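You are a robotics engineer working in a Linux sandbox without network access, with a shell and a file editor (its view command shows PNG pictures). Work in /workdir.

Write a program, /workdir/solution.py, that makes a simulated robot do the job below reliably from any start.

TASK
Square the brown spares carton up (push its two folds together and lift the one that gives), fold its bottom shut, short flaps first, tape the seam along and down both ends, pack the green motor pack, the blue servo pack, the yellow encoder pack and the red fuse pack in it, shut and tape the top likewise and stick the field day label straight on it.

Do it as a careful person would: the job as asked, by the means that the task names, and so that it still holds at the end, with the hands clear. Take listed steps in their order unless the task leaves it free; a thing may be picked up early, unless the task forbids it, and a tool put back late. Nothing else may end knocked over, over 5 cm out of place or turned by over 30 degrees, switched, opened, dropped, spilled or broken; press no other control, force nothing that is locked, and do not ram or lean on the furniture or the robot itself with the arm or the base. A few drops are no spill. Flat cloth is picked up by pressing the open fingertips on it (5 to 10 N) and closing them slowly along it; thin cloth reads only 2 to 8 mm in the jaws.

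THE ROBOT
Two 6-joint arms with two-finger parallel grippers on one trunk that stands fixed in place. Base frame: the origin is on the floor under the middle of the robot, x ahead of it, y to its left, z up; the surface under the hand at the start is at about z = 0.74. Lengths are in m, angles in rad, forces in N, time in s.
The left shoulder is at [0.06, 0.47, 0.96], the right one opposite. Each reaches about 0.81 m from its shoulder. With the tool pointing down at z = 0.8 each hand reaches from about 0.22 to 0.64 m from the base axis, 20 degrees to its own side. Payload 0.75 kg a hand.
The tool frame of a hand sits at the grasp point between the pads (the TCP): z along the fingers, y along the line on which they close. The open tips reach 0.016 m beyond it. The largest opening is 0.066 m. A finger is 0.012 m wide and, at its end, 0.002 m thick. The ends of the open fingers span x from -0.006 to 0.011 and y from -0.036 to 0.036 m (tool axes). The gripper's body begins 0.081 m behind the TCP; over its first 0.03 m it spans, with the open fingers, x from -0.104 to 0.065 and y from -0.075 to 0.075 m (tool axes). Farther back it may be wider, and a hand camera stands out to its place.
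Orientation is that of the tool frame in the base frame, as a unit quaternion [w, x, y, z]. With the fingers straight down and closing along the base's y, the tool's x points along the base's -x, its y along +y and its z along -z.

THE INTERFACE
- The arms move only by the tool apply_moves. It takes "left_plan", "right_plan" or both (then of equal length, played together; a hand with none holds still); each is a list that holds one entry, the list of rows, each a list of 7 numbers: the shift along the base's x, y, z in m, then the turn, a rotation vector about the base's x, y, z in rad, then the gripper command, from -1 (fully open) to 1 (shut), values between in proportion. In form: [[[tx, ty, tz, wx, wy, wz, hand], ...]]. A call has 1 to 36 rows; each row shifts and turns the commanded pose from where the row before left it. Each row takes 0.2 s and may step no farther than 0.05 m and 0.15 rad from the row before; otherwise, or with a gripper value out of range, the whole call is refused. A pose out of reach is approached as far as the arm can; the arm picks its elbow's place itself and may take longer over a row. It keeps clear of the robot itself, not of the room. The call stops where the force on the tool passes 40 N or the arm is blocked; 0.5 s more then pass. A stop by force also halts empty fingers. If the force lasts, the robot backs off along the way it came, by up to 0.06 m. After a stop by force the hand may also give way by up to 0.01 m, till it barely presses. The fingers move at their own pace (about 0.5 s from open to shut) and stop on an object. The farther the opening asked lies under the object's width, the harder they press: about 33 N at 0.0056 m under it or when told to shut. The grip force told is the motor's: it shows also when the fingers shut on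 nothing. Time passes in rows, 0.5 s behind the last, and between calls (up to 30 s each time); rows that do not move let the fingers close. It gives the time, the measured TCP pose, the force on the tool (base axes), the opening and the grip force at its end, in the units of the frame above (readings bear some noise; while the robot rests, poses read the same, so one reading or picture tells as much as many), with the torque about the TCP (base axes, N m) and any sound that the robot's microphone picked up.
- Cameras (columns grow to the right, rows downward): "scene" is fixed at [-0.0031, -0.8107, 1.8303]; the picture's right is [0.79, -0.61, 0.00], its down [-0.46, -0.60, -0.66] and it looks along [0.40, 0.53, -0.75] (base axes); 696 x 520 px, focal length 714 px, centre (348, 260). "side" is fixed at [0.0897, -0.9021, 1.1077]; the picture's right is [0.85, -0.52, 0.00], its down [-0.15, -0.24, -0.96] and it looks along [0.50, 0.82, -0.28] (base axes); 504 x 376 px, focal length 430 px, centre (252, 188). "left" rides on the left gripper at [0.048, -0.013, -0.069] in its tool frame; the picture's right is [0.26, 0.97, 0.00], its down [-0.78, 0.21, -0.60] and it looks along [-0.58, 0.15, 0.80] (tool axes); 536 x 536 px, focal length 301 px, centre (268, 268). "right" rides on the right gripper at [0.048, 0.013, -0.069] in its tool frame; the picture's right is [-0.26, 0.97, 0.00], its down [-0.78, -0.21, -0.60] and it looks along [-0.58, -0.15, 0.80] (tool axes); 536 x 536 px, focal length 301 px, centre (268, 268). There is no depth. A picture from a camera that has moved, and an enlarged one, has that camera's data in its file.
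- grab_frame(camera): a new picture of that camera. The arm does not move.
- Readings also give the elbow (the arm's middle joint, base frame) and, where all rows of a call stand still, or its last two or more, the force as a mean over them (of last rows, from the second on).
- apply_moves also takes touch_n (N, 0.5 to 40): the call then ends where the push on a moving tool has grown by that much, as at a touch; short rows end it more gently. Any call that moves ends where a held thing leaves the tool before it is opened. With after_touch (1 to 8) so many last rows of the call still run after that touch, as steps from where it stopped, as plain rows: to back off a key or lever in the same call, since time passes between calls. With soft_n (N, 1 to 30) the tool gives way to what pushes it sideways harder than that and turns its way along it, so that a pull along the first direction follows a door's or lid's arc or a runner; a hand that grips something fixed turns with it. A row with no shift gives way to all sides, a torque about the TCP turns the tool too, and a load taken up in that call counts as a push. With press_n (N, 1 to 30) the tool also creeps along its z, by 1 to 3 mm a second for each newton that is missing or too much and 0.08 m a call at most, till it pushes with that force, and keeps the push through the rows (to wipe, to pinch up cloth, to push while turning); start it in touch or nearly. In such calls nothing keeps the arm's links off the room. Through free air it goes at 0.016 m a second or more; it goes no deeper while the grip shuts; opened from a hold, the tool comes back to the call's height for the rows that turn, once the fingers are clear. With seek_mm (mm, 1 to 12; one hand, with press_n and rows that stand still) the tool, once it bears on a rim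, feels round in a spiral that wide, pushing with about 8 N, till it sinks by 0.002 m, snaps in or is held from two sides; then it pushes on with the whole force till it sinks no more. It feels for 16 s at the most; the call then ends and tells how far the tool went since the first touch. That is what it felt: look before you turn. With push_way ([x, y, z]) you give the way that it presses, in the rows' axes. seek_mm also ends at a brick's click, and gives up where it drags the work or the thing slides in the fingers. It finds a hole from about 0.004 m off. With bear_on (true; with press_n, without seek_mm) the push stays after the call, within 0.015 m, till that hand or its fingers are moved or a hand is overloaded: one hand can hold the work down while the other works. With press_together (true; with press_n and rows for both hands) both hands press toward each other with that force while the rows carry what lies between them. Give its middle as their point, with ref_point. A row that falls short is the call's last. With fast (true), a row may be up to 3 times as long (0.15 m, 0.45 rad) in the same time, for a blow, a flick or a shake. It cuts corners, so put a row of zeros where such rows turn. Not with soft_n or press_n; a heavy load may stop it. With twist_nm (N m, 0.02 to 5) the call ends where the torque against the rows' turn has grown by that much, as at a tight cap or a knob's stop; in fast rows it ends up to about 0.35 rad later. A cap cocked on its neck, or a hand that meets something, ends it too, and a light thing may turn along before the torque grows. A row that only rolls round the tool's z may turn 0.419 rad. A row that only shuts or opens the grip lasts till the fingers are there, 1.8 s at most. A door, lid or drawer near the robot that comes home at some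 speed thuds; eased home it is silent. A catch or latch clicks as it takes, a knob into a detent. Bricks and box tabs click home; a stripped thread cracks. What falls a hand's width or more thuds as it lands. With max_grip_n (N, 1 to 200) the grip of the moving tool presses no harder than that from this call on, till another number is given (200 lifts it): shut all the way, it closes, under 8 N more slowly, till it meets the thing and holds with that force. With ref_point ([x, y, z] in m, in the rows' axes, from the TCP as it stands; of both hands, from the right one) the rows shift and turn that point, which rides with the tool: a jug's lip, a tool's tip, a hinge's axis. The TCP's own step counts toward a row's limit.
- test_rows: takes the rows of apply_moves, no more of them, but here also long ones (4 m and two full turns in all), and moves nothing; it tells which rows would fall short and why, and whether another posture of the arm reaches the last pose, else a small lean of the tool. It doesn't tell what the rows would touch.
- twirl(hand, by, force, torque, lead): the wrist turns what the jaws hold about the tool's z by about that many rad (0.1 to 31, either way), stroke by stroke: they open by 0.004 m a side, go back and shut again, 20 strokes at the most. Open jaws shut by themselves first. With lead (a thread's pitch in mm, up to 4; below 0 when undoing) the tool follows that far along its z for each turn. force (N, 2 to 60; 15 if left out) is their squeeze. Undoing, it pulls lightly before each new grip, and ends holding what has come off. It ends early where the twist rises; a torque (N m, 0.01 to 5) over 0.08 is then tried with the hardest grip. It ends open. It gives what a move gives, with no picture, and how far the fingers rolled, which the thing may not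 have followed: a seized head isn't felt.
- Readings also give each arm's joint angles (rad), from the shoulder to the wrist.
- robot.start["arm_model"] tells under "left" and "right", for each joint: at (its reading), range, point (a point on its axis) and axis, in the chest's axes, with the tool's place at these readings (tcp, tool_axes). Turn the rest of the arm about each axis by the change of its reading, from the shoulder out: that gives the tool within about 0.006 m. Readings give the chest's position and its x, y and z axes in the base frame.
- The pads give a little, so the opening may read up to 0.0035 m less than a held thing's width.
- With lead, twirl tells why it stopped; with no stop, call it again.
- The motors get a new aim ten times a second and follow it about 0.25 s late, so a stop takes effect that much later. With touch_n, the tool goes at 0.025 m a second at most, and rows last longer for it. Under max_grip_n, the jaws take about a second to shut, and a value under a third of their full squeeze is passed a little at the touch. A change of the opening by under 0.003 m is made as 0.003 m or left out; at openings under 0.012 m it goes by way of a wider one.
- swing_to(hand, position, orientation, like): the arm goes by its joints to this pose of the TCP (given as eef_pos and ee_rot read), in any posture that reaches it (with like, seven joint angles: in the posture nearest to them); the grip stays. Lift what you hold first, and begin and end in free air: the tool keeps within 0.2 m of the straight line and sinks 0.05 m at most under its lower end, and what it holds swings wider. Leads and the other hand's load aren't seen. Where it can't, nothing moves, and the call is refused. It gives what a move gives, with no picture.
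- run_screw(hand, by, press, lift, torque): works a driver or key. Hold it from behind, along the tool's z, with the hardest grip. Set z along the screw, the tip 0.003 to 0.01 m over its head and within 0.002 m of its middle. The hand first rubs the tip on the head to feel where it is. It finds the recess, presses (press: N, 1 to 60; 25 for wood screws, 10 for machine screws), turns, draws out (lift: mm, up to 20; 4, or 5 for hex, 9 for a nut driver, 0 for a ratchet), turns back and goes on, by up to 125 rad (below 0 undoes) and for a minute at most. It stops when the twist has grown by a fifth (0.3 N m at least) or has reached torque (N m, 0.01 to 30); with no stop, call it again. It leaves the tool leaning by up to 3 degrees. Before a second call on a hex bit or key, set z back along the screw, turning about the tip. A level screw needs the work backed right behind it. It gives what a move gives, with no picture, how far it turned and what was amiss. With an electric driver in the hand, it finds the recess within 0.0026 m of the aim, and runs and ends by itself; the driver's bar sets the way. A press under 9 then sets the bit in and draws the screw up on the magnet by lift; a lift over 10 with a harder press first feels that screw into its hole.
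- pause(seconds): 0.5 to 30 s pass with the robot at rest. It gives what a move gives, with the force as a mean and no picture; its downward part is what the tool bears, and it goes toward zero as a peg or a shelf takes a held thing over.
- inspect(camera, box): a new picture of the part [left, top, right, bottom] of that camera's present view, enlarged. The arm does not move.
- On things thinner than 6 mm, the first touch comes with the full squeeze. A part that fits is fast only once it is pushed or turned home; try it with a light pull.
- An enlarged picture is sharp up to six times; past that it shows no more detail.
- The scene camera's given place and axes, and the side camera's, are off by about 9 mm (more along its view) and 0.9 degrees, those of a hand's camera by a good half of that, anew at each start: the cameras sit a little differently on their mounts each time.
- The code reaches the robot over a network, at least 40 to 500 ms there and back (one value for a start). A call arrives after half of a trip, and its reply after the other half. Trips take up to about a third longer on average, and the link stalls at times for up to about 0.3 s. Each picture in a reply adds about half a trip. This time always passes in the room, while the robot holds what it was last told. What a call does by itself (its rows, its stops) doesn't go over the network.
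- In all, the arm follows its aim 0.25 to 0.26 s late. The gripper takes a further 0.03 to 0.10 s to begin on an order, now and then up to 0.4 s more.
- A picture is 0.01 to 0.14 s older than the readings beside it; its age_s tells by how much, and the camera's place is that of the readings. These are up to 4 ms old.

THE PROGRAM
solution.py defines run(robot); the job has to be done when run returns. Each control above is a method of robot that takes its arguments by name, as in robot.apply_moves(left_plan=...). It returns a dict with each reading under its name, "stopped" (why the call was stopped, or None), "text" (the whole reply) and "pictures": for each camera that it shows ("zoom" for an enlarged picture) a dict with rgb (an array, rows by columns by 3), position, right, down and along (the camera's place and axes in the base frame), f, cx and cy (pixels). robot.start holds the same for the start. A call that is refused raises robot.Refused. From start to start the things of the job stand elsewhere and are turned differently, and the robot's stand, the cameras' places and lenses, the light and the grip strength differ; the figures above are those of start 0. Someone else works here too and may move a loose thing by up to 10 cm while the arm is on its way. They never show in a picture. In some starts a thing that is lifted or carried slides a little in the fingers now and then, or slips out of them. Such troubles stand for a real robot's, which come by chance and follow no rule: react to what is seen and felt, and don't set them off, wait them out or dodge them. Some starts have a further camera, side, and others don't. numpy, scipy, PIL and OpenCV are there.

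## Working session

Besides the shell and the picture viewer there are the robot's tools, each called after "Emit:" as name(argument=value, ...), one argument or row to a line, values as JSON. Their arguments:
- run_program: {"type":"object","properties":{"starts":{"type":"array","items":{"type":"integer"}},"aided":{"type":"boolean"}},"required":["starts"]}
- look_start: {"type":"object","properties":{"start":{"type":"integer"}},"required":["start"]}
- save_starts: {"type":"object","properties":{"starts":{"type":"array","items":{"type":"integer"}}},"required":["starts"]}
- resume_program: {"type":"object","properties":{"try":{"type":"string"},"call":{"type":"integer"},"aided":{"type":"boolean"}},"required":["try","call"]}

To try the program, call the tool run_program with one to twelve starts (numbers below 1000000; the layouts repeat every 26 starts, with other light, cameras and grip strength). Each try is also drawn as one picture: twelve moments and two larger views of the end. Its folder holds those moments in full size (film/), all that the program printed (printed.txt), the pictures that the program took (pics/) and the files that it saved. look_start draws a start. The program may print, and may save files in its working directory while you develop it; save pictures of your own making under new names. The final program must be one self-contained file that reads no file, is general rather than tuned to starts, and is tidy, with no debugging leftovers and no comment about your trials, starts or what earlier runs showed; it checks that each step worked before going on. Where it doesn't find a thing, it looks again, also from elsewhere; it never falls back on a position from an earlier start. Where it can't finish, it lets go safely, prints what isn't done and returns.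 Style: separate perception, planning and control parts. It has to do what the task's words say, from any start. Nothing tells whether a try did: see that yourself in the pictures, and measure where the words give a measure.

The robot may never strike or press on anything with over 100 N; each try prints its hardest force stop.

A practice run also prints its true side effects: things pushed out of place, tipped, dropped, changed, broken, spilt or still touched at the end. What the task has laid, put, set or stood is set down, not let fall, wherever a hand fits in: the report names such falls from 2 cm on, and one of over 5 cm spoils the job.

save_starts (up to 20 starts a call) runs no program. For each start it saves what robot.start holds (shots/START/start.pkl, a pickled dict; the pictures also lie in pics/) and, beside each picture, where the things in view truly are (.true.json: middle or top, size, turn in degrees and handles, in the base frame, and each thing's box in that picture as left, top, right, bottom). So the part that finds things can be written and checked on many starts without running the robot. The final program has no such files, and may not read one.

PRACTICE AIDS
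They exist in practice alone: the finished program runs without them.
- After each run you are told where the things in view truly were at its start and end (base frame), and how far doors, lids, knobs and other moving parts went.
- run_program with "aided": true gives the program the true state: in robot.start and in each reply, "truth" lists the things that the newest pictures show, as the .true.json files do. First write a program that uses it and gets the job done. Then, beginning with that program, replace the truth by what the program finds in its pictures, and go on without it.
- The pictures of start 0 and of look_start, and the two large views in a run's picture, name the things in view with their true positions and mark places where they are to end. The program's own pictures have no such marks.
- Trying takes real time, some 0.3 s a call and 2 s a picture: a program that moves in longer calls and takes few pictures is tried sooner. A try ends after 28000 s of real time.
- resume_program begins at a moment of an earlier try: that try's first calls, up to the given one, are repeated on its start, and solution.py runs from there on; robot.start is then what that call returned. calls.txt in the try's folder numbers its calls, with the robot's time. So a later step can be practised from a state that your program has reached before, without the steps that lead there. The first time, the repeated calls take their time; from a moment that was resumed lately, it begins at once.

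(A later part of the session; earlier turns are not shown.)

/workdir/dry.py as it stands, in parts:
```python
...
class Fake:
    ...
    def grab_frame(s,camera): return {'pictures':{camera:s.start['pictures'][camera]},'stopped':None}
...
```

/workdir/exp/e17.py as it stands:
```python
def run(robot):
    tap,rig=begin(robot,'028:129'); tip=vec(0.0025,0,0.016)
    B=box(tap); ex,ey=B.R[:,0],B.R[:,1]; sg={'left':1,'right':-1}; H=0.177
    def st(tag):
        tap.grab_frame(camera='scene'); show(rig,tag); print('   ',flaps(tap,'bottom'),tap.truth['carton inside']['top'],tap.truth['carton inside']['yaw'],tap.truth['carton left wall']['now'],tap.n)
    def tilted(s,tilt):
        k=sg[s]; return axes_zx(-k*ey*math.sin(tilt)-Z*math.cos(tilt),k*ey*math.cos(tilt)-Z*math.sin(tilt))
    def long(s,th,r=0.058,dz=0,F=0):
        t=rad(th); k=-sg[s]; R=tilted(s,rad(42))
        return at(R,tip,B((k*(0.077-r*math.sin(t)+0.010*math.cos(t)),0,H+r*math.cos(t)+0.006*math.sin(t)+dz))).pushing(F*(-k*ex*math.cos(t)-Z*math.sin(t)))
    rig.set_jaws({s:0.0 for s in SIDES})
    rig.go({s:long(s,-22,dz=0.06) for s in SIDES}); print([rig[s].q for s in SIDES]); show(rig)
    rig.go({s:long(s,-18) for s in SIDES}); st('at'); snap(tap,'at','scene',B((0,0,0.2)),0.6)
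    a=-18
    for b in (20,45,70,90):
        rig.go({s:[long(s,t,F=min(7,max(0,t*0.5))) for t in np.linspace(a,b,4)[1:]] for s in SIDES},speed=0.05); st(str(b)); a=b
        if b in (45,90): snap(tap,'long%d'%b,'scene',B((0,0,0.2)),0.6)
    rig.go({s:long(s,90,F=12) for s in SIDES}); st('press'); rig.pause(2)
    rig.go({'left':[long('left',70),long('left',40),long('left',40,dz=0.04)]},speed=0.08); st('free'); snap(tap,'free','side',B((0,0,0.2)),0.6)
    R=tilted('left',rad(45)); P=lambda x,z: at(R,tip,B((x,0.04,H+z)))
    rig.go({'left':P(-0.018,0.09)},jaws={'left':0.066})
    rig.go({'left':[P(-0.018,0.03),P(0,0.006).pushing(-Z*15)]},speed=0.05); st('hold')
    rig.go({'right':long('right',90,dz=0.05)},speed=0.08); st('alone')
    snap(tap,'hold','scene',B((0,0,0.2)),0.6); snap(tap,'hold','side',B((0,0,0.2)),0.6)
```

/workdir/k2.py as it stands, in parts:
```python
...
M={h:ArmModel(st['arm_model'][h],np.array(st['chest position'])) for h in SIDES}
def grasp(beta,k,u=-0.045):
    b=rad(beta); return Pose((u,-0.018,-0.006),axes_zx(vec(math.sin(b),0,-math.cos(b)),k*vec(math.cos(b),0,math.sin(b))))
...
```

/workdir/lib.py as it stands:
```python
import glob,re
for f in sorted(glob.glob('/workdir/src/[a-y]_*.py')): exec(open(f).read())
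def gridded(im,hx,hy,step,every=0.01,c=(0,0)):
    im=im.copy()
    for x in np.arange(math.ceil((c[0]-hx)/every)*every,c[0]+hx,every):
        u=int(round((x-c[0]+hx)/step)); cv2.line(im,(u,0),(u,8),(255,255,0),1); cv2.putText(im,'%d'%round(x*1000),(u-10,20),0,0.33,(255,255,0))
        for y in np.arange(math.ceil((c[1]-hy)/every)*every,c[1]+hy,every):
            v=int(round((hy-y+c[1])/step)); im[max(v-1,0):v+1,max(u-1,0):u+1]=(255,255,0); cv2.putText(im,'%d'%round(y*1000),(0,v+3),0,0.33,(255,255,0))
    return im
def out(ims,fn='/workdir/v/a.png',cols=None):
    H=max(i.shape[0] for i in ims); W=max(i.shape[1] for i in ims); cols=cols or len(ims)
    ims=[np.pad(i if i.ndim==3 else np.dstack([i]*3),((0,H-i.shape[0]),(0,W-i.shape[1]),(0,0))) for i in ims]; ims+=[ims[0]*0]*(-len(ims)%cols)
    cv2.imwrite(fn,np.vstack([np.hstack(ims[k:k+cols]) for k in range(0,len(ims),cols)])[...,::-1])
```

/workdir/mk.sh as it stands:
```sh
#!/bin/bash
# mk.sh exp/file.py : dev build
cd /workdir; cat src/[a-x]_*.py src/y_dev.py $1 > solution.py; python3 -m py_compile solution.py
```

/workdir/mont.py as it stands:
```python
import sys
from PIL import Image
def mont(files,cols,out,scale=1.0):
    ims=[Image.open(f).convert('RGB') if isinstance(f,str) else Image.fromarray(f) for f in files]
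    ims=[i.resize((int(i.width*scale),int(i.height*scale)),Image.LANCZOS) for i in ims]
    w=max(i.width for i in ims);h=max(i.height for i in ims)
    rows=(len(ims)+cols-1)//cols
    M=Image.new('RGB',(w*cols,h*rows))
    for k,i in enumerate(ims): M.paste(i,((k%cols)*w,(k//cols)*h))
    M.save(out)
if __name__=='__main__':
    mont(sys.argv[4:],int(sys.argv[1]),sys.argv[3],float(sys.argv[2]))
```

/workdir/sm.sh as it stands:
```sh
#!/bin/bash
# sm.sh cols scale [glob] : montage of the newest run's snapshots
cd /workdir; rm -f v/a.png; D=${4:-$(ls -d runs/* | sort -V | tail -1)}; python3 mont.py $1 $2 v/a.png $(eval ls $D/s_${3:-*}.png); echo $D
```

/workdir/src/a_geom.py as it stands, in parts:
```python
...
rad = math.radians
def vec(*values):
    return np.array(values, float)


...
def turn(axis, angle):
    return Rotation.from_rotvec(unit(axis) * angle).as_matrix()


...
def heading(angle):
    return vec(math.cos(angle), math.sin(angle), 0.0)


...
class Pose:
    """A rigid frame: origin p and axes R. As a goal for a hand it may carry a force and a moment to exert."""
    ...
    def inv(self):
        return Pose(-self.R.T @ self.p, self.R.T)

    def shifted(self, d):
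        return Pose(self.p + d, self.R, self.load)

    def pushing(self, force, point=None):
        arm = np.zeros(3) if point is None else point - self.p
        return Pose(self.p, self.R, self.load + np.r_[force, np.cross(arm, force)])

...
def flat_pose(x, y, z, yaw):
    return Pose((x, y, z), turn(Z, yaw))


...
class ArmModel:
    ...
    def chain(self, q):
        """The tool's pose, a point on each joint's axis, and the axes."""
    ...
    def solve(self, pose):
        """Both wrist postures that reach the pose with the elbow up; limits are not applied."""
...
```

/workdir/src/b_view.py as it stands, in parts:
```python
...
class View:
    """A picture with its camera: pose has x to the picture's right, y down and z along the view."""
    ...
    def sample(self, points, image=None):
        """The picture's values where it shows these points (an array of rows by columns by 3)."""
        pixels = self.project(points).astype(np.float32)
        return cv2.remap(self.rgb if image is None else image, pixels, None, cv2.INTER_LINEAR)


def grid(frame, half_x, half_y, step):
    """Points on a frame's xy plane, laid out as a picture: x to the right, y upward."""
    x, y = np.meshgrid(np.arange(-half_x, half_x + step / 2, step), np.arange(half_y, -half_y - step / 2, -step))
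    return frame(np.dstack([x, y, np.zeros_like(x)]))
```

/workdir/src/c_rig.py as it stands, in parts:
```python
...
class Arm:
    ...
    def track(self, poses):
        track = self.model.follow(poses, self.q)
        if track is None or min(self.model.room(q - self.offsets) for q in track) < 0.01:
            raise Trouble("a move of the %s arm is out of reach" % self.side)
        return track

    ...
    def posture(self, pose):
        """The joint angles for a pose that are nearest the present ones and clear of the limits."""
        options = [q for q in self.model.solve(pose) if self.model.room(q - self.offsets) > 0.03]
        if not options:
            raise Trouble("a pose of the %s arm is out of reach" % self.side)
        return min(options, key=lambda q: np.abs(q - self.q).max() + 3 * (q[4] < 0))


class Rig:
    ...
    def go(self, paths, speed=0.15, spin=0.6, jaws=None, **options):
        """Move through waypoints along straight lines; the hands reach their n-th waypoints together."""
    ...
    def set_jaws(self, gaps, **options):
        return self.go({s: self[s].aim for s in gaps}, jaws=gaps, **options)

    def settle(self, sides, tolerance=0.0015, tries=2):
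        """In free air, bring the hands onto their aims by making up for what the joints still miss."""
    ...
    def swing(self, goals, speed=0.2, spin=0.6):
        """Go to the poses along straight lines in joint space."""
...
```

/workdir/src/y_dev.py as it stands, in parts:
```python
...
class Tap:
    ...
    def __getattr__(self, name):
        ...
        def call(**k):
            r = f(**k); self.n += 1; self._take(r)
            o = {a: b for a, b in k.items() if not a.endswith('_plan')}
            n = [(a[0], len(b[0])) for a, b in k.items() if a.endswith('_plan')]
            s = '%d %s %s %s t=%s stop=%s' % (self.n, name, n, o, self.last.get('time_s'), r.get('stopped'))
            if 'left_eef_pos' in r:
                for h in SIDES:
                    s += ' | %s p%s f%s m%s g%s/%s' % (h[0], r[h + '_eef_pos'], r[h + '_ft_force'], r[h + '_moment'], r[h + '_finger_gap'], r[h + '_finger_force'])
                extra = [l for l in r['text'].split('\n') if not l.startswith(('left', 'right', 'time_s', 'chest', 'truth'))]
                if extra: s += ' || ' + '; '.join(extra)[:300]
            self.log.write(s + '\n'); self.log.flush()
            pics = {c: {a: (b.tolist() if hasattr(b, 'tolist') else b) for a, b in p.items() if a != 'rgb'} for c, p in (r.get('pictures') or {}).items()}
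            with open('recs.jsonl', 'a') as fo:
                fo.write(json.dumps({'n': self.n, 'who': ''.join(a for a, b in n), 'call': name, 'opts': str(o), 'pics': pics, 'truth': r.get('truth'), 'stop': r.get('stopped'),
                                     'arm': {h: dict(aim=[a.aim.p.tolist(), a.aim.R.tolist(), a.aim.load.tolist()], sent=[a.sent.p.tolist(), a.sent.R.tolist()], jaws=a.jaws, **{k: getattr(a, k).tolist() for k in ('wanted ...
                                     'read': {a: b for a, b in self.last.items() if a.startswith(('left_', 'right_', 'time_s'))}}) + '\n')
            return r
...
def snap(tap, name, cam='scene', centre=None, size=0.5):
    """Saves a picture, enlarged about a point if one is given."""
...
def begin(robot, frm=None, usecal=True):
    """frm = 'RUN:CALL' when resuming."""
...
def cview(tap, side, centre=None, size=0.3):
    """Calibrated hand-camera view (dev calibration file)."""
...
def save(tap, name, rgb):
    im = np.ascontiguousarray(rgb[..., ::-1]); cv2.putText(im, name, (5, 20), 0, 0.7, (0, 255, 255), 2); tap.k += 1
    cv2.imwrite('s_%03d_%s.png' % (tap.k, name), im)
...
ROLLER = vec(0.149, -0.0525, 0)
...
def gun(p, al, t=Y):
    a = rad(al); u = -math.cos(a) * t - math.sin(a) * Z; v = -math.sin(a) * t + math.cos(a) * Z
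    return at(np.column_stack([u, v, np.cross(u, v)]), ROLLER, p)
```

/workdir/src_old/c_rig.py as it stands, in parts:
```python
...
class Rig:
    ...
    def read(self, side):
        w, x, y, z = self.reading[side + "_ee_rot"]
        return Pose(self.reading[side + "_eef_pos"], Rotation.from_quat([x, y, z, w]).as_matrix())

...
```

View /workdir/v/a.png

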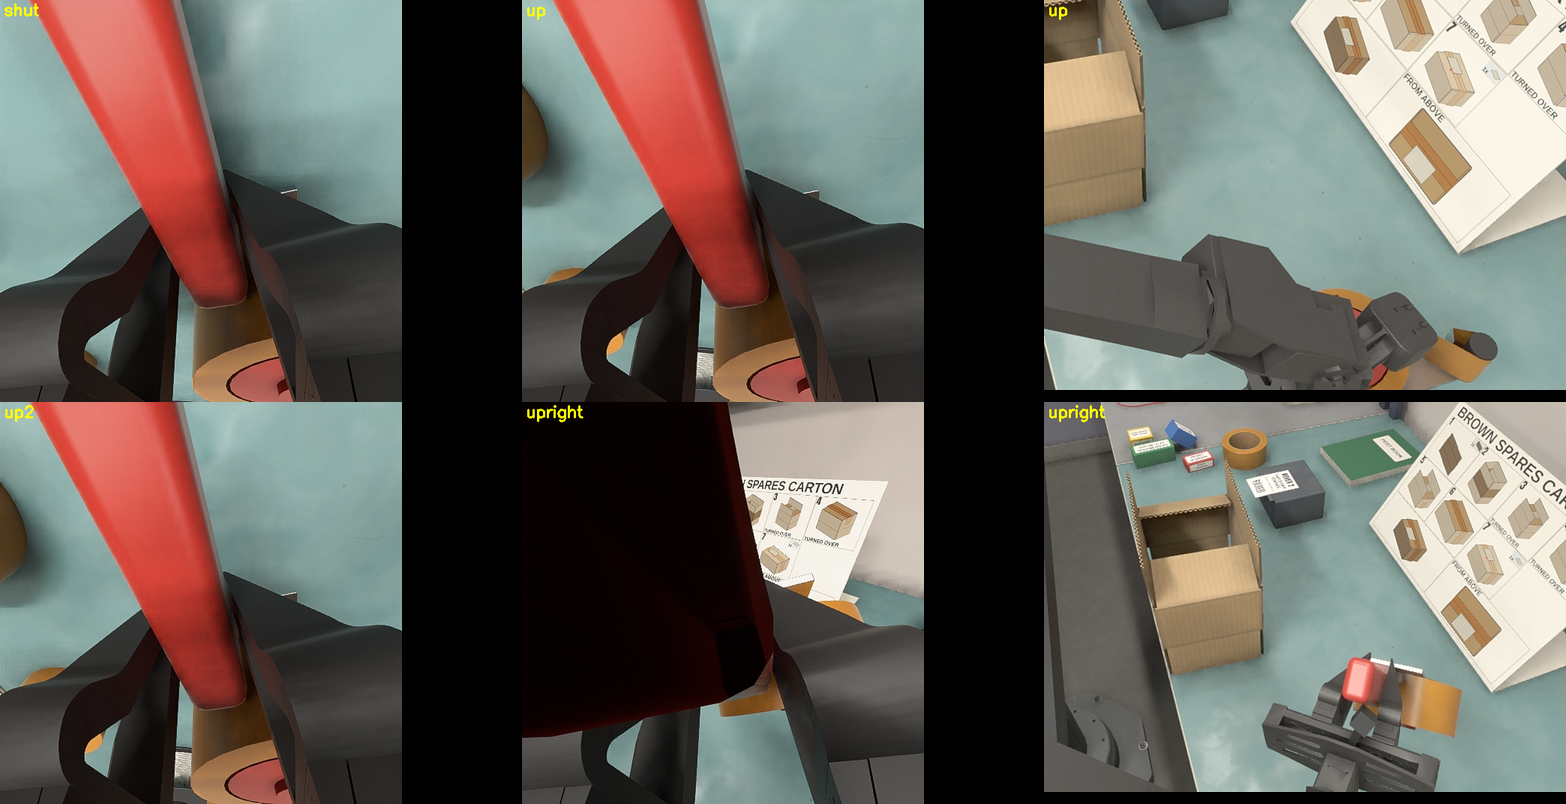

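```bash
cd /workdir; ls runs/030*/film; cat runs/030*/log.txt | cut -c1-330 | tail -8; python3 mont.py 4 0.55 v/a.png $(ls runs/030*/film/*.png | tail -8)
```

```text
00_202s.png
01_202s.png
02_213s.png
03_213s.png
04_213s.png
05_225s.png
06_225s.png
07_238s.png
08_238s.png
09_238s.png
10_245s.png
11_245s.png
155 grab_frame [] {'camera': 'right'} t=231.6 stop=None
156 inspect [] {'camera': 'scene', 'box': [254, 218, 658, 520]} t=231.6 stop=None
157 pause [] {'seconds': 4} t=236.3 stop=None | l p[0.4173, 0.0407, 1.0724] f[3.0, -0.8, -0.8] m[-0.01, -0.02, 0.02] g0.0659/0.1 | r p[0.5001, -0.5887, 0.8355] f[1.4, -0.5, -6.6] m[-0.19, 0.24, 0.0] g0.0202/32.5 || stops so far: 3, the hardest at 40 N
158 grab_frame [] {'camera': 'right'} t=236.3 stop=None
159 apply_moves [('r', 4)] {} t=237.7 stop=None | l p[0.4172, 0.0408, 1.0726] f[1.0, -0.7, -0.9] m[0.0, -0.01, 0.01] g0.0659/0.1 | r p[0.5007, -0.5892, 0.9516] f[1.5, -0.6, -6.3] m[-0.18, 0.22, -0.01] g0.0202/32.6 || stops so far: 3, the hardest at 40 N
160 apply_moves [('r', 34)] {} t=245.1 stop=None | l p[0.4172, 0.041, 1.0733] f[0.7, -1.7, -1.0] m[0.01, -0.01, 0.01] g0.0659/0.1 | r p[0.5192, -0.5006, 1.038] f[4.0, -2.9, -5.8] m[-0.02, 0.21, 0.04] g0.0199/33.4 || stops so far: 3, the hardest at 40 N
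161 grab_frame [] {'camera': 'right'} t=245.1 stop=None
162 inspect [] {'camera': 'scene', 'box': [101, 107, 653, 520]} t=245.1 stop=None
```

View /workdir/v/a.png

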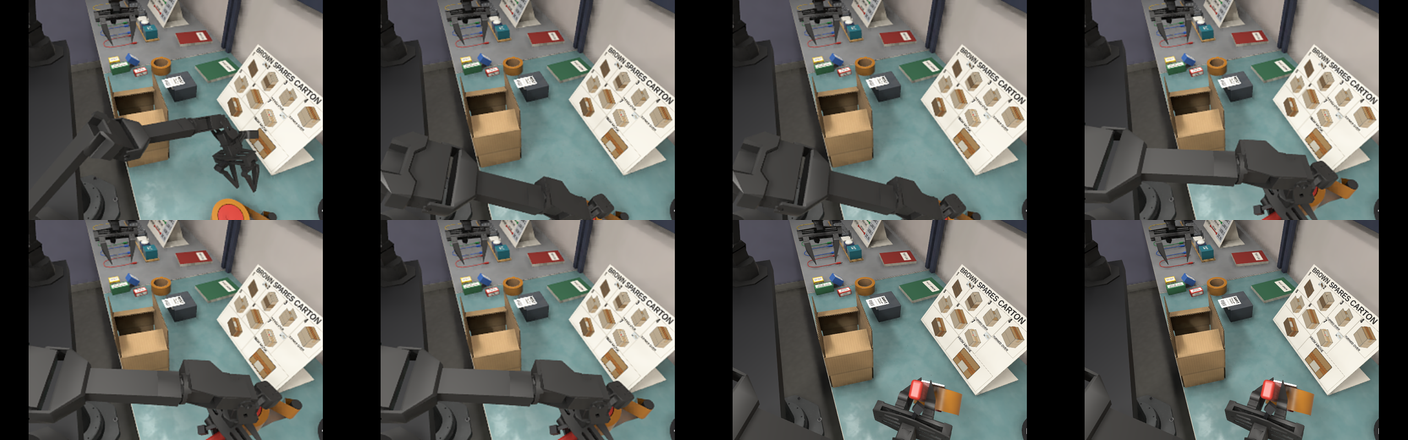

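```bash
cd /workdir; python3 - <<'E'
exec(open('k2.py').read().split("if __name__")[0]); exec(open('lib.py').read())
m=M['right']; g=grasp(0); G=flat_pose(0.544,-0.566,0.969,rad(10)); a=m.solve(G*g)[0]; b=np.array([-0.5204,0.2656,1.9571,1.7346,1.3617,0.7261])
for k in np.linspace(0,1,9):
    P=m.chain(a+(b-a)*k)[0]*g.inv(); print(P(ROLLER),P.R[2])
E
```

```text
[ 0.6998 -0.5918  0.9689] [-0.  0.  1.]
[ 0.6861 -0.6042  0.952 ] [0.0032 0.2171 0.9762]
[ 0.6661 -0.6147  0.9307] [-0.067   0.4155  0.9071]
[ 0.6407 -0.6193  0.9068] [-0.2011  0.567   0.7988]
[ 0.6119 -0.6152  0.8831] [-0.3797  0.6489  0.6594]
[ 0.5823 -0.6012  0.8633] [-0.5761  0.6476  0.4987]
[ 0.5553 -0.5784  0.8511] [-0.7605  0.5605  0.3279]
[ 0.5339 -0.5497  0.8494] [-0.9044  0.3963  0.158 ]
[ 0.5201 -0.52    0.8601] [-0.9848  0.1738 -0.0001]
```

```bash
cd /workdir; cat >> src/y_dev.py <<'E'
def gunstate(tap, g, tag=''):
    """In-hand error of the gun from truth."""
    a = tap.rig['right']; tap.grab_frame(camera='right'); t = tap.truth['red tape gun']; G = a.pose * g.inv()
    c, h = G.inv()(np.array(t['centre'])), G.inv()(np.array(t['handles'][0])); d = c - h
    print(tag, 'gun c', (c * 1000).round(), 'pitch %.1f pry %.1f' % (math.degrees(math.atan2(d[2], d[0])), math.degrees(math.atan2(d[1], d[0]) - math.atan2(0.0173, 0.0937))), 'gap', a.gap, 'm', tap.last['right_moment'], 'f', a.force, '' if 'red tape gun' in tap.fresh else 'stale', tap.n)
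E
cat > exp/e20.py <<'E'
def run(robot):
    tap,rig=begin(robot,'029:144'); a=rig['right']
    G=flat_pose(0.544,-0.566,0.769,rad(10)); g=grasp(22,-0.035)
    rig.swing({'right':(G*g).shifted(Z*0.08)}); rig.set_jaws({'right':0.05}); rig.go({'right':(G*g).shifted(Z*0.04)}); rig.settle(['right'])
    rig.go({'right':G*g},speed=0.05); rig.set_jaws({'right':0}); gunstate(tap,g,'shut'); save(tap,'shut',cview(tap,'right').rgb)
    rig.go({'right':(G*g).shifted(Z*0.2)},speed=0.1); gunstate(tap,g,'up')
    P=gun((0.52,-0.52,0.86),80,heading(rad(135)))*g; q0=a.track([a.aim])[0]; q1=a.posture(P); print(q0,q1)
    for k in range(1,7):
        rig.swing({'right':a.model.chain(q0+(q1-q0)*k/6)[0]},spin=0.4); gunstate(tap,g,k)
    save(tap,'upright',cview(tap,'right').rgb); snap(tap,'upright','scene',(0.47,-0.47,0.95),0.6)
E
./mk.sh exp/e20.py; python3 dry.py 029:144
```

```text
dry ok, t=239
```

Emit:
resume_program(
  try="029_start25",
  call=144,
  aided=true,
)

```text
start 25: the program ran to its end; ended at 241 s after 24 calls; force stops 0; side effects: sp gun is still touched; picture: runs/031_start25/film.png
truly, at the start (base frame, m): green motor pack middle [0.439, 0.077, 0.76], turned -136.0 degrees; brown spares carton inside top [0.475, -0.175, 0.818], turned -90.0 degrees; blue servo pack middle [0.533, 0.196, 0.757], turned -100.0 degrees; yellow encoder pack middle [0.448, 0.231, 0.759], turned -25.0 degrees; red fuse pack middle [0.541, 0.092, 0.752], turned -51.0 degrees; field day label middle [0.625, 0.07, 0.815], turned -90.0 degrees; brown spares carton left bottom flap middle [0.435, -0.14, 0.748], turned to 0.0 degrees (shut 90.0, open 0.0); brown spares carton front bottom flap middle [0.431, -0.175, 0.742], turned to 0.0 degrees (shut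 90.0, open 0.0); brown spares carton left wall middle [0.52, -0.14, 0.748], turned to 2.0 degrees (shut 90.0, open 0.0); brown spares carton back bottom flap middle [0.431, -0.325, 0.751], turned to 0.0 degrees (shut 90.0, open 0.0); brown spares carton right bottom flap middle [0.435, -0.36, 0.744], turned to -0.0 degrees (shut 90.0, open 0.0); brown spares carton back wall middle [0.52, -0.325, 0.751], turned to 178.0 degrees (shut 90.0, open 0.0); brown spares carton left top flap middle [0.605, -0.14, 0.748], turned to 0.0 degrees (shut 90.0, open 0.0); brown spares carton front top flap middle [0.609, -0.175, 0.742], turned to 0.0 degrees (shut 90.0, open 0.0); brown spares carton right wall middle [0.52, -0.36, 0.744], turned to 2.0 degrees (shut 90.0, open 0.0)
truly, at the end (base frame, m): brown spares carton middle [0.34, -0.147, 0.866], turned -93.0 degrees; green motor pack middle [0.42, 0.34, 0.76], turned -177.0 degrees; brown spares carton inside top [0.416, -0.152, 0.911], turned -93.0 degrees; blue servo pack middle [0.498, 0.378, 0.774], turned -173.0 degrees; yellow encoder pack middle [0.402, 0.409, 0.759], turned 1.0 degrees; red fuse pack middle [0.516, 0.284, 0.752], turned 6.0 degrees; field day label middle [0.625, 0.07, 0.815], turned -90.0 degrees; red tape gun middle [0.537, -0.535, 0.994], turned 8.0 degrees; brown spares carton left bottom flap middle [0.419, -0.077, 0.931], turned to 62.8 degrees (shut 90.0, open 0.0); brown spares carton left wall middle [0.423, -0.043, 0.866], turned to 87.6 degrees (shut 90.0, open 0.0); brown spares carton front bottom flap middle [0.339, -0.147, 0.955], turned to -1.5 degrees (shut 90.0, open 0.0); brown spares carton back bottom flap middle [0.492, -0.162, 0.955], turned to 1.1 degrees (shut 90.0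, open 0.0); brown spares carton back wall middle [0.493, -0.162, 0.866], turned to 92.4 degrees (shut 90.0, open 0.0); brown spares carton left top flap middle [0.423, -0.043, 0.782], turned to -0.0 degrees (shut 90.0, open 0.0); brown spares carton right bottom flap middle [0.413, -0.23, 0.925], turned to 72.5 degrees (shut 90.0, open 0.0); brown spares carton right wall middle [0.41, -0.267, 0.866], turned to 87.6 degrees (shut 90.0, open 0.0)
truly, parts that move: brown spares carton left bottom flap turns from 90 (shut) to 0 (open) degrees: 0 at the start, 0 to 62.8 on the way, 62.8 at the end; brown spares carton front bottom flap turns from 90 (shut) to 0 (open) degrees: 0 at the start, -1.5 to 0 on the way, -1.5 at the end; brown spares carton left wall turns from 90 (shut) to 0 (open) degrees: 2 at the start, 2 to 87.6 on the way, 87.6 at the end; brown spares carton back bottom flap turns from 90 (shut) to 0 (open) degrees: 0 at the start, 0 to 1.1 on the way, 1.1 at the end; brown spares carton right bottom flap turns from 90 (shut) to 0 (open) degrees: -0 at the start, -0 to 72.5 on the way, 72.5 at the end; brown spares carton back wall turns from 90 (shut) to 0 (open) degrees: 178 at the start, 92.4 to 178 on the way, 92.4 at the end; brown spares carton left top flap turns from 90 (shut) to 0 (open) degrees: 0 at the start, 0 to 0 on the way, -0 at the end; brown spares carton front top flap turns from 90 (shut) to 0 (open) degrees: 0 at the start, 0 to 0 on the way, 0 at the end
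shut gun c [4. 1. 1.] pitch 0.0 pry -0.1 gap 0.0218 m [0.03, 0.15, 0.05] f [-4.3  0.8  5. ]  151
up gun c [ 7. -1. -7.] pitch -11.3 pry 0.2 gap 0.0218 m [-0.15, 0.22, 0.0] f [ 1.7 -1.2 -6.9]  154
[-0.337   0.1979  1.7005  0.2324  0.9185 -0.6236] [-0.4735  0.1255  1.8919  1.3625  1.0799  1.0615]
1 gun c [ 7. -2. -7.] pitch -11.8 pry 0.1 gap 0.0218 m [-0.12, 0.27, -0.01] f [ 5.7 -2.6 -4.4]  156
2 gun c [ 8. -4. -6.] pitch -11.7 pry 0.2 gap 0.0218 m [-0.03, 0.31, 0.0] f [ 4.9 -1.8 -5.5]  158
3 gun c [ 9. -7. -6.] pitch -12.0 pry -0.5 gap 0.0218 m [0.09, 0.3, 0.09] f [ 4.4 -1.3 -5.6]  160
4 gun c [11. -7. -5.] pitch -11.8 pry -0.7 gap 0.0218 m [0.05, 0.19, -0.04] f [ 2.5 -1.2 -5.6]  162
5 gun c [12. -5. -4.] pitch -12.3 pry 0.1 gap 0.0218 m [0.05, 0.19, 0.02] f [ 5.3 -1.3 -4.8]  164
6 gun c [13. -6. -3.] pitch -11.6 pry -0.4 gap 0.0218 m [-0.03, 0.11, -0.04] f [ 5.1 -2.5 -4.7]  166
```

```bash
cd /workdir; python3 mont.py 4 0.7 v/a.png $(ls runs/031*/pics/*_right.png | tail -10 | sed -n '1p;3p;5p;6p;7p;8p;9p') runs/031*/s_*upright.png 2>&1 | tail -1; ls runs/031*/s_*
```

```text
runs/031_start25/s_002_shut.png
runs/031_start25/s_004_upright.png
runs/031_start25/s_005_upright.png
```

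View /workdir/v/a.png

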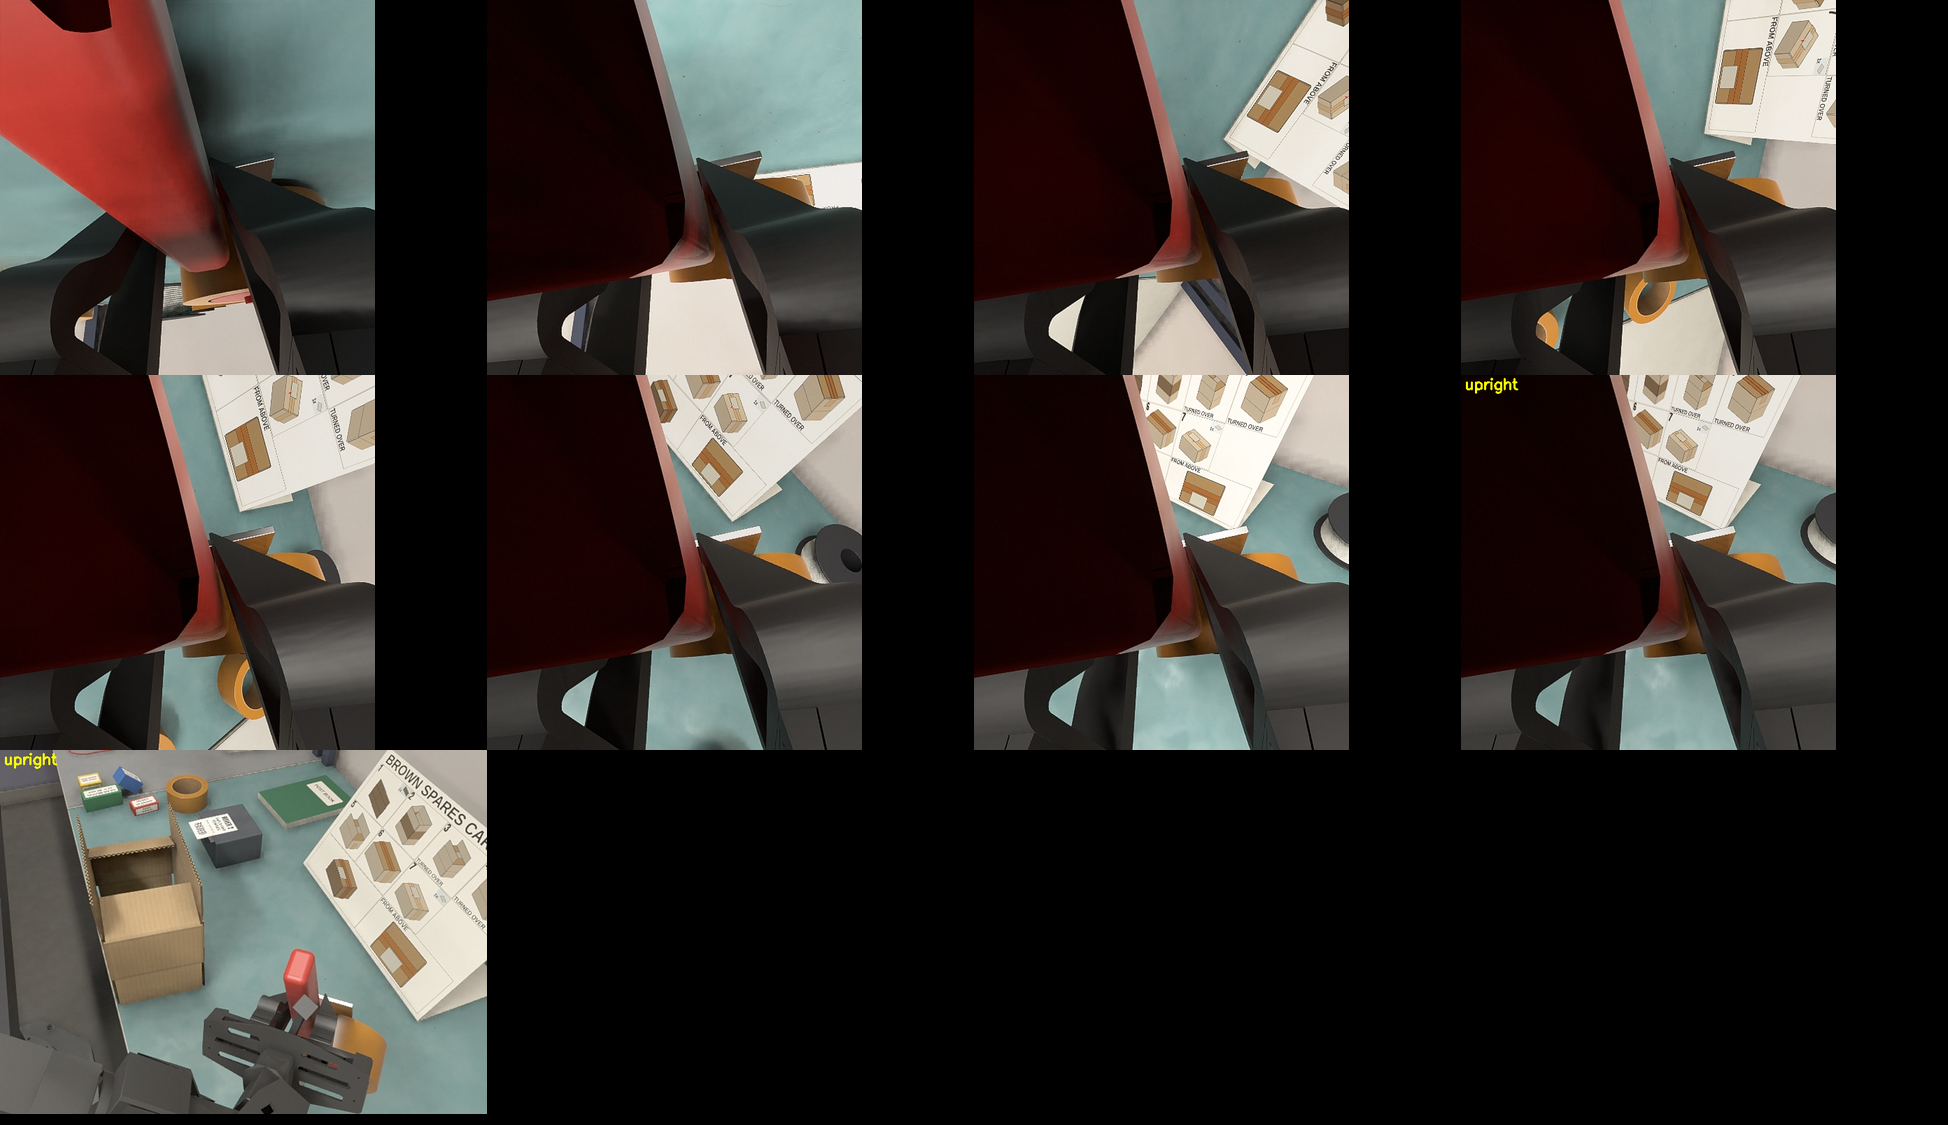

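```bash
cd /workdir; cat > exp/e21.py <<'E'
def run(robot):
    tap,rig=begin(robot,'031:166'); a=rig['right']
    g=(grasp(22,-0.035).inv()*Pose((0.013,-0.006,-0.003),turn(Y,rad(11.6)))).inv(); t=heading(rad(135)); p0=vec(0.52,-0.52,0.752)
    def P(s,h,al,F=(0,0,0)):
        G=gun(p0+t*s+Z*h,al,t); return (G*g).pushing(Z*4.5,G((0.025,0.005,0))).pushing(np.array(F,float),p0+t*s+Z*h)
    def st(tag,pic=True):
        G=a.pose*g.inv(); r=G(ROLLER)-p0; print(tag,'s %.0f h %.0f lat %.0f al %.1f'%(r@t*1000,r[2]*1000,r@np.cross(Z,t)*1000,math.degrees(math.atan2(-G.R[2,0],-G.R[:,0]@t))),end=' '); gunstate(tap,g)
        if pic: snap(tap,tag,'side',G(ROLLER)+Z*0.02-t*0.03,0.3)
    rig.go({'right':P(0,0.02,80)},speed=0.06); st('above',False)
    rig.go({'right':[P(0,0,80),P(0,0,80,-Z*6)]},speed=0.03); st('press')
    rig.go({'right':P(0.04,0,80,-Z*6)},speed=0.04); st('40',False)
    rig.go({'right':P(0.10,0,80,-Z*6)},speed=0.04); st('100'); snap(tap,'100','scene',p0+t*0.05,0.35)
    rig.go({'right':P(0.10,0.02,80)},speed=0.04); st('lift')
    rig.go({'right':P(0.14,0.03,80)},speed=0.04); st('air'); snap(tap,'air','scene',p0+t*0.05,0.35)
E
./mk.sh exp/e21.py; python3 dry.py 031:166
```

```text
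dry ok, t=251
```

Emit:
resume_program(
  try="031_start25",
  call=166,
  aided=true,
)

```text
start 25: the program ran to its end; ended at 252 s after 18 calls; force stops 0; side effects: sp gun is still touched; picture: runs/032_start25/film.png
truly, at the start (base frame, m): green motor pack middle [0.439, 0.077, 0.76], turned -136.0 degrees; brown spares carton inside top [0.475, -0.175, 0.818], turned -90.0 degrees; blue servo pack middle [0.533, 0.196, 0.757], turned -100.0 degrees; yellow encoder pack middle [0.448, 0.231, 0.759], turned -25.0 degrees; red fuse pack middle [0.541, 0.092, 0.752], turned -51.0 degrees; field day label middle [0.625, 0.07, 0.815], turned -90.0 degrees; brown spares carton left bottom flap middle [0.435, -0.14, 0.748], turned to 0.0 degrees (shut 90.0, open 0.0); brown spares carton front bottom flap middle [0.431, -0.175, 0.742], turned to 0.0 degrees (shut 90.0, open 0.0); brown spares carton left wall middle [0.52, -0.14, 0.748], turned to 2.0 degrees (shut 90.0, open 0.0); brown spares carton back bottom flap middle [0.431, -0.325, 0.751], turned to 0.0 degrees (shut 90.0, open 0.0); brown spares carton right bottom flap middle [0.435, -0.36, 0.744], turned to -0.0 degrees (shut 90.0, open 0.0); brown spares carton back wall middle [0.52, -0.325, 0.751], turned to 178.0 degrees (shut 90.0, open 0.0); brown spares carton left top flap middle [0.605, -0.14, 0.748], turned to 0.0 degrees (shut 90.0, open 0.0); brown spares carton front top flap middle [0.609, -0.175, 0.742], turned to 0.0 degrees (shut 90.0, open 0.0); brown spares carton right wall middle [0.52, -0.36, 0.744], turned to 2.0 degrees (shut 90.0, open 0.0)
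truly, at the end (base frame, m): brown spares carton middle [0.34, -0.147, 0.866], turned -93.0 degrees; green motor pack middle [0.42, 0.34, 0.76], turned -177.0 degrees; brown spares carton inside top [0.416, -0.152, 0.911], turned -93.0 degrees; blue servo pack middle [0.498, 0.378, 0.774], turned -173.0 degrees; yellow encoder pack middle [0.402, 0.409, 0.759], turned 1.0 degrees; red fuse pack middle [0.516, 0.284, 0.752], turned 6.0 degrees; field day label middle [0.625, 0.07, 0.815], turned -90.0 degrees; red tape gun middle [0.448, -0.435, 0.939], turned -21.0 degrees; brown spares carton right wall middle [0.41, -0.267, 0.866], turned to 87.6 degrees (shut 90.0, open 0.0); brown spares carton left bottom flap middle [0.419, -0.077, 0.931], turned to 62.8 degrees (shut 90.0, open 0.0); brown spares carton right bottom flap middle [0.413, -0.23, 0.925], turned to 72.5 degrees (shut 90.0, open 0.0); brown spares carton left wall middle [0.423, -0.043, 0.866], turned to 87.6 degrees (shut 90.0, open 0.0); brown spares carton front bottom flap middle [0.339, -0.147, 0.955], turned to -1.5 degrees (shut 90.0, open 0.0); brown spares carton back bottom flap middle [0.492, -0.162, 0.955], turned to 1.1 degrees (shut 90.0, open 0.0); brown spares carton right top flap middle [0.409, -0.267, 0.782], turned to -0.0 degrees (shut 90.0, open 0.0); brown spares carton back wall middle [0.493, -0.162, 0.866], turned to 92.4 degrees (shut 90.0, open 0.0)
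truly, parts that move: brown spares carton left bottom flap turns from 90 (shut) to 0 (open) degrees: 0 at the start, 0 to 62.8 on the way, 62.8 at the end; brown spares carton front bottom flap turns from 90 (shut) to 0 (open) degrees: 0 at the start, -1.5 to 0 on the way, -1.5 at the end; brown spares carton left wall turns from 90 (shut) to 0 (open) degrees: 2 at the start, 2 to 87.6 on the way, 87.6 at the end; brown spares carton back bottom flap turns from 90 (shut) to 0 (open) degrees: 0 at the start, 0 to 1.1 on the way, 1.1 at the end; brown spares carton right bottom flap turns from 90 (shut) to 0 (open) degrees: -0 at the start, -0 to 72.5 on the way, 72.5 at the end; brown spares carton back wall turns from 90 (shut) to 0 (open) degrees: 178 at the start, 92.4 to 178 on the way, 92.4 at the end; brown spares carton left top flap turns from 90 (shut) to 0 (open) degrees: 0 at the start, 0 to 0 on the way, -0 at the end; brown spares carton front top flap turns from 90 (shut) to 0 (open) degrees: 0 at the start, 0 to 0 on the way, 0 at the end
above s -2 h 24 lat -2 al 79.9  gun c [ 3.  0. -8.] pitch -3.6 pry -0.9 gap 0.0218 m [0.19, 0.06, 0.07] f [-1.1  0.1 -2.2]  168
press s 2 h -5 lat 3 al 80.3  gun c [ 3.  1. -7.] pitch -3.7 pry -0.7 gap 0.0218 m [0.03, 0.24, 0.03] f [0.7 0.5 2.2]  170
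40 s 40 h -4 lat 5 al 80.0  gun c [ 4.  0. -7.] pitch -3.5 pry -0.6 gap 0.0218 m [0.12, 0.07, 0.15] f [ 4.1 -1.9 -3.4]  173
100 s 100 h -5 lat 4 al 79.9  gun c [ 3.  0. -8.] pitch -3.8 pry -1.1 gap 0.0218 m [0.1, 0.05, 0.11] f [ 4.1 -1.4 -3.3]  175
lift s 97 h 24 lat -3 al 79.4  gun c [ 3. -0. -8.] pitch -3.9 pry -1.0 gap 0.0218 m [0.07, 0.08, -0.08] f [ 1.5  0.2 -7. ]  179
air s 137 h 34 lat -3 al 79.7  gun c [ 3.  0. -7.] pitch -3.7 pry -0.9 gap 0.0218 m [0.15, 0.11, 0.09] f [ 4.2 -1.7 -5.2]  182
```

```bash
cd /workdir; ./sm.sh 3 0.8
```

```text
runs/032_start25
```

View /workdir/v/a.png

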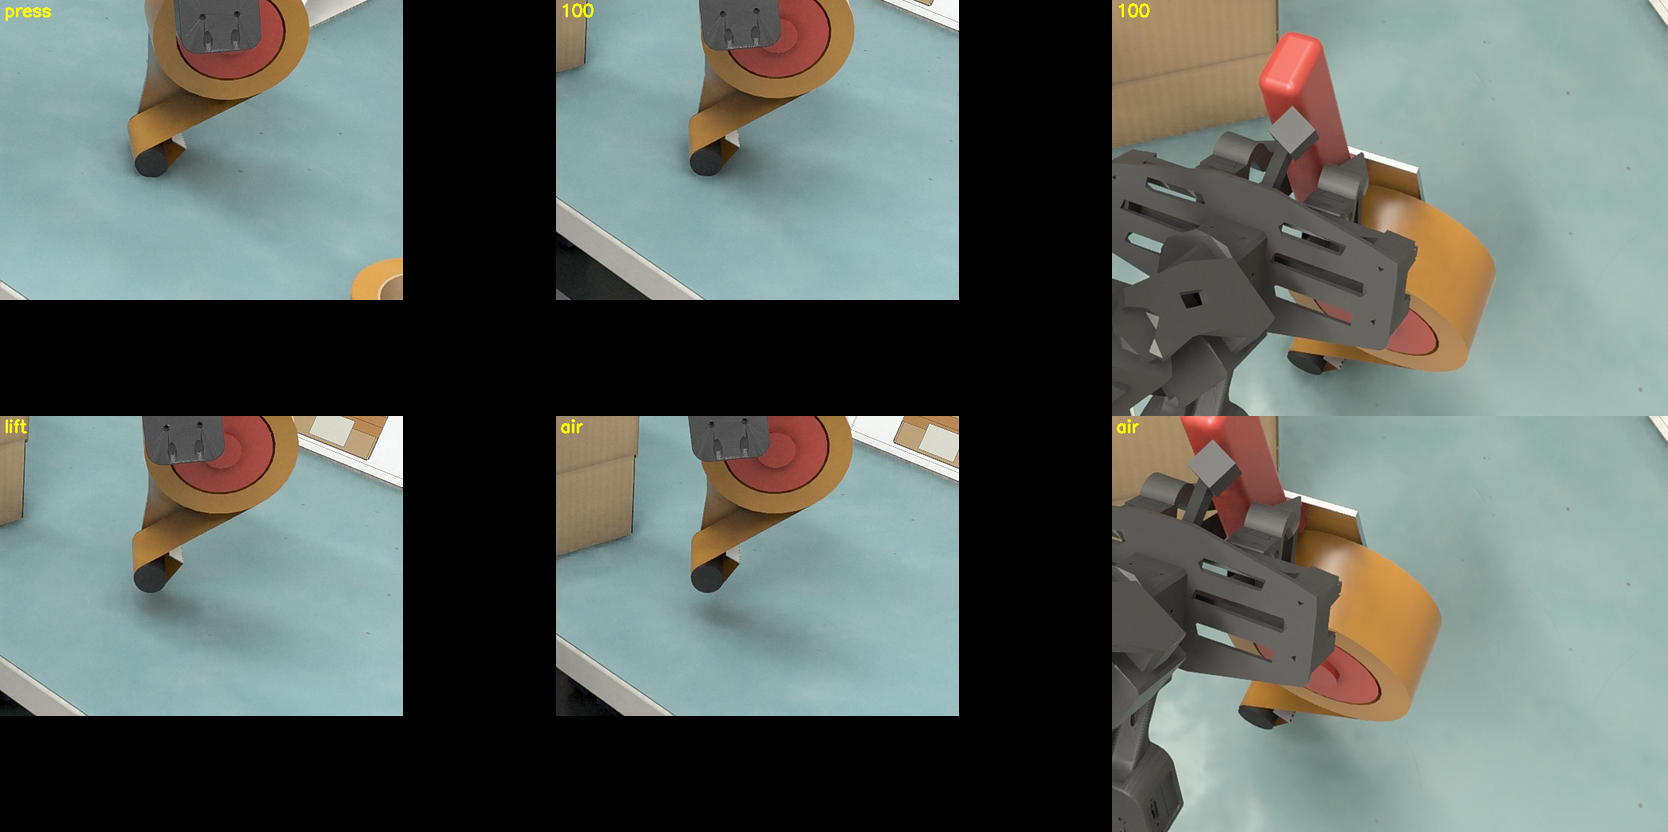

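```bash
cd /workdir; cat >> lib.py <<'E'
def truth(st):
    T={}
    for f in glob.glob('/workdir/shots/%d/pics/*.true.json'%st):
        for t in json.load(open(f))['things']: T[t['name'].replace('brown spares ','')]=t
    return T
def start(st): return pickle.load(open('/workdir/shots/%d/start.pkl'%st,'rb'))
E
python3 - <<'E'
exec(open('lib.py').read())
ims=[]
for st in range(26):
    s=start(st); v=View(s['pictures']['scene']); F=flat_pose(0.52,-0.15,0.74,rad(-90)); step=0.0033
    im=(255*(v.sample(grid(F,0.68,0.33,step))/255.)**0.7).astype(np.uint8)
    def px(x,y): l=F.inv()(vec(x,y,.74)); return int((l[0]+0.68)/step),int((0.33-l[1])/step)
    for x in (0.3,0.4,0.5,0.6,0.7):
        for y in np.arange(-0.8,0.5,0.1): cv2.circle(im,px(x,y),2 if abs(y)<1e-6 or x==0.5 else 1,(255,0,0) if abs(y)<1e-6 else (255,255,0),-1)
    T=truth(st); L=T['field day label']; P=flat_pose(*L['centre'],rad(L['yaw']))
    cv2.polylines(im,[np.array([px(*P((a*.031,b*.0465,0))[:2]) for a,b in((1,1),(1,-1),(-1,-1),(-1,1))])],True,(255,0,255),1)
    cv2.putText(im,str(st),(3,16),0,0.6,(255,255,255),2); ims.append(im)
out(ims,cols=4)
E
```

```text
(no output)
```

View /workdir/v/a.png

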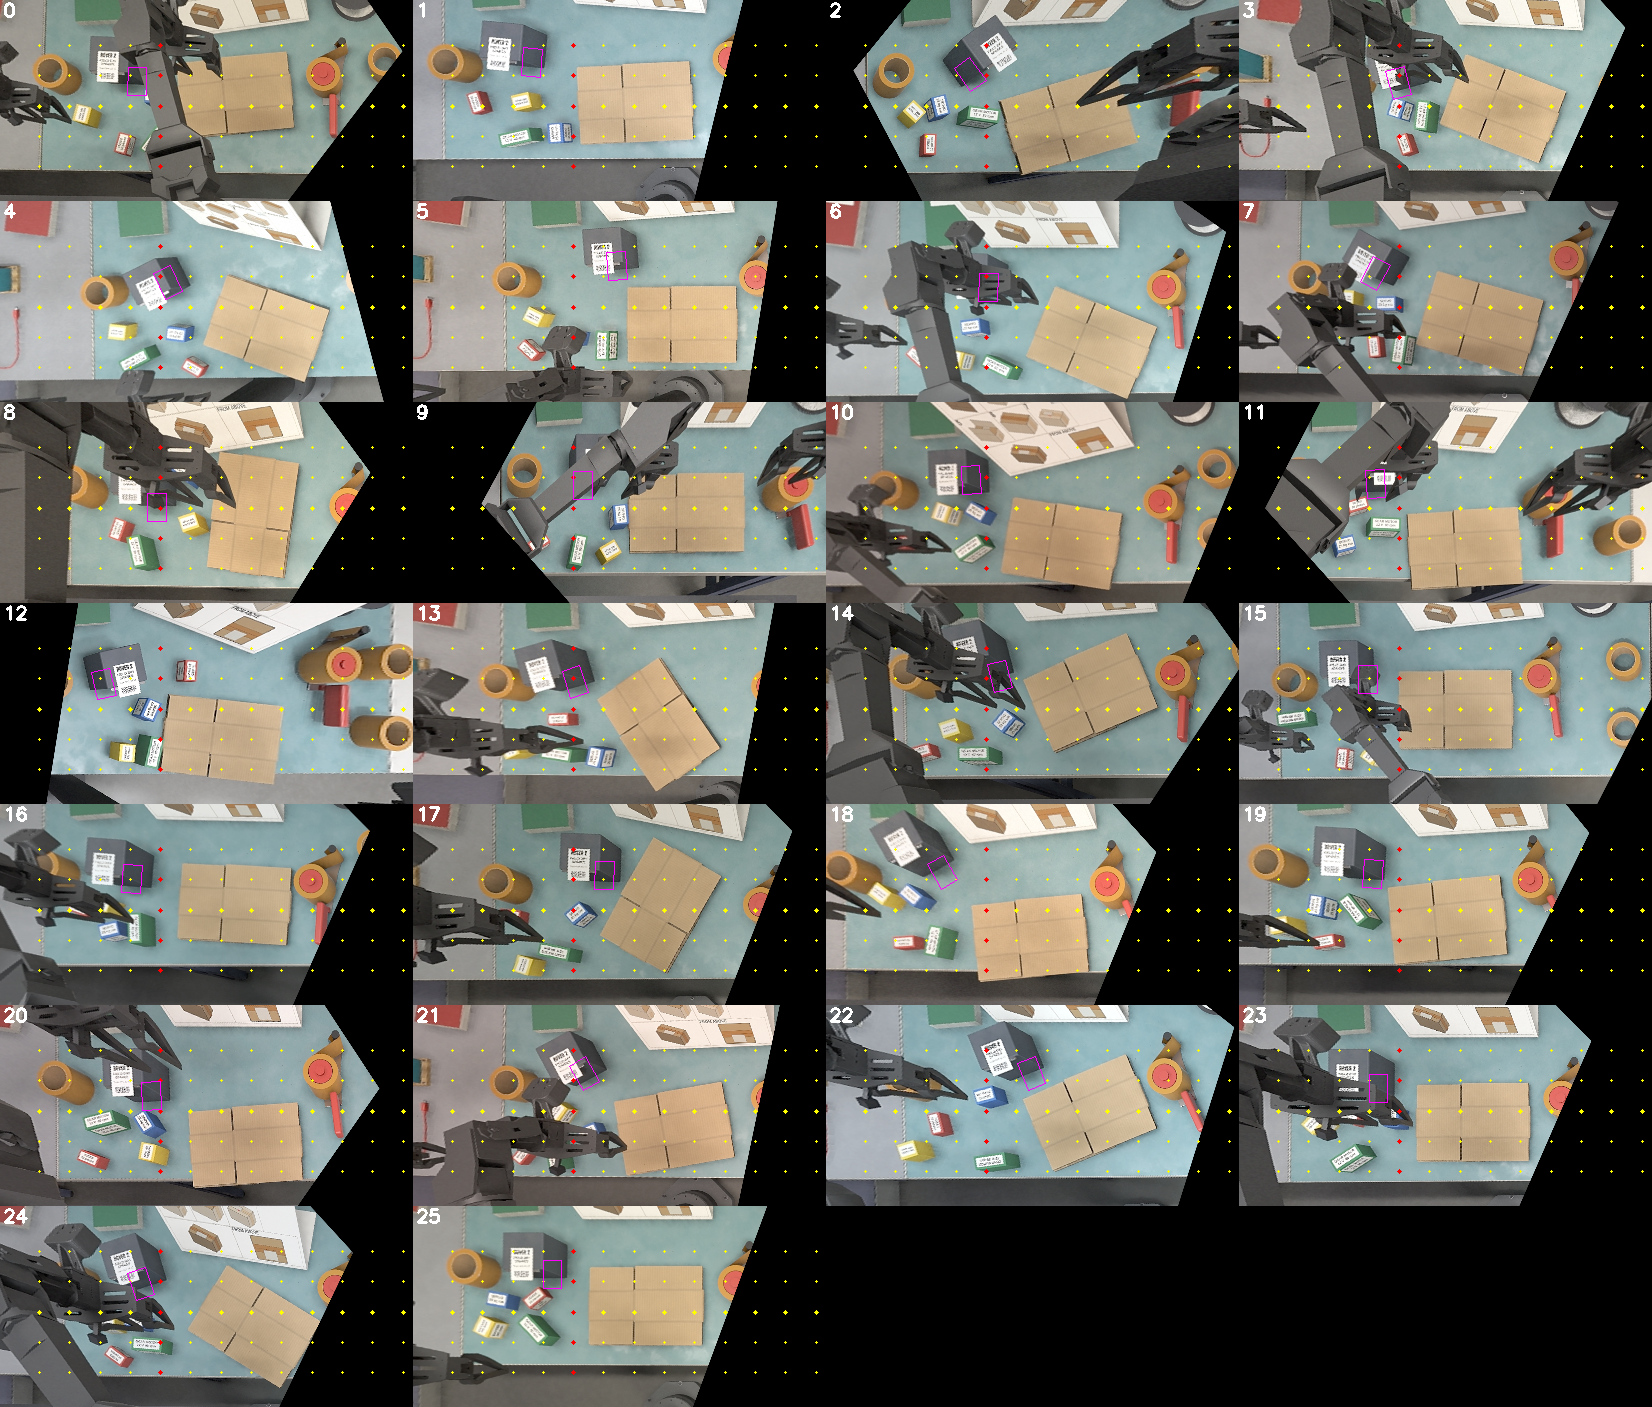

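```bash
cd /workdir; sed -i "s/R=tilted(s,rad(42))/R=tilted(s,rad(57 if s=='left' else 35))/; s/R=tilted('left',rad(45))/R=tilted('left',rad(55))/" exp/e17.py; ./mk.sh exp/e17.py; python3 dry.py 028:129
```

```text
dry ok, t=217
```

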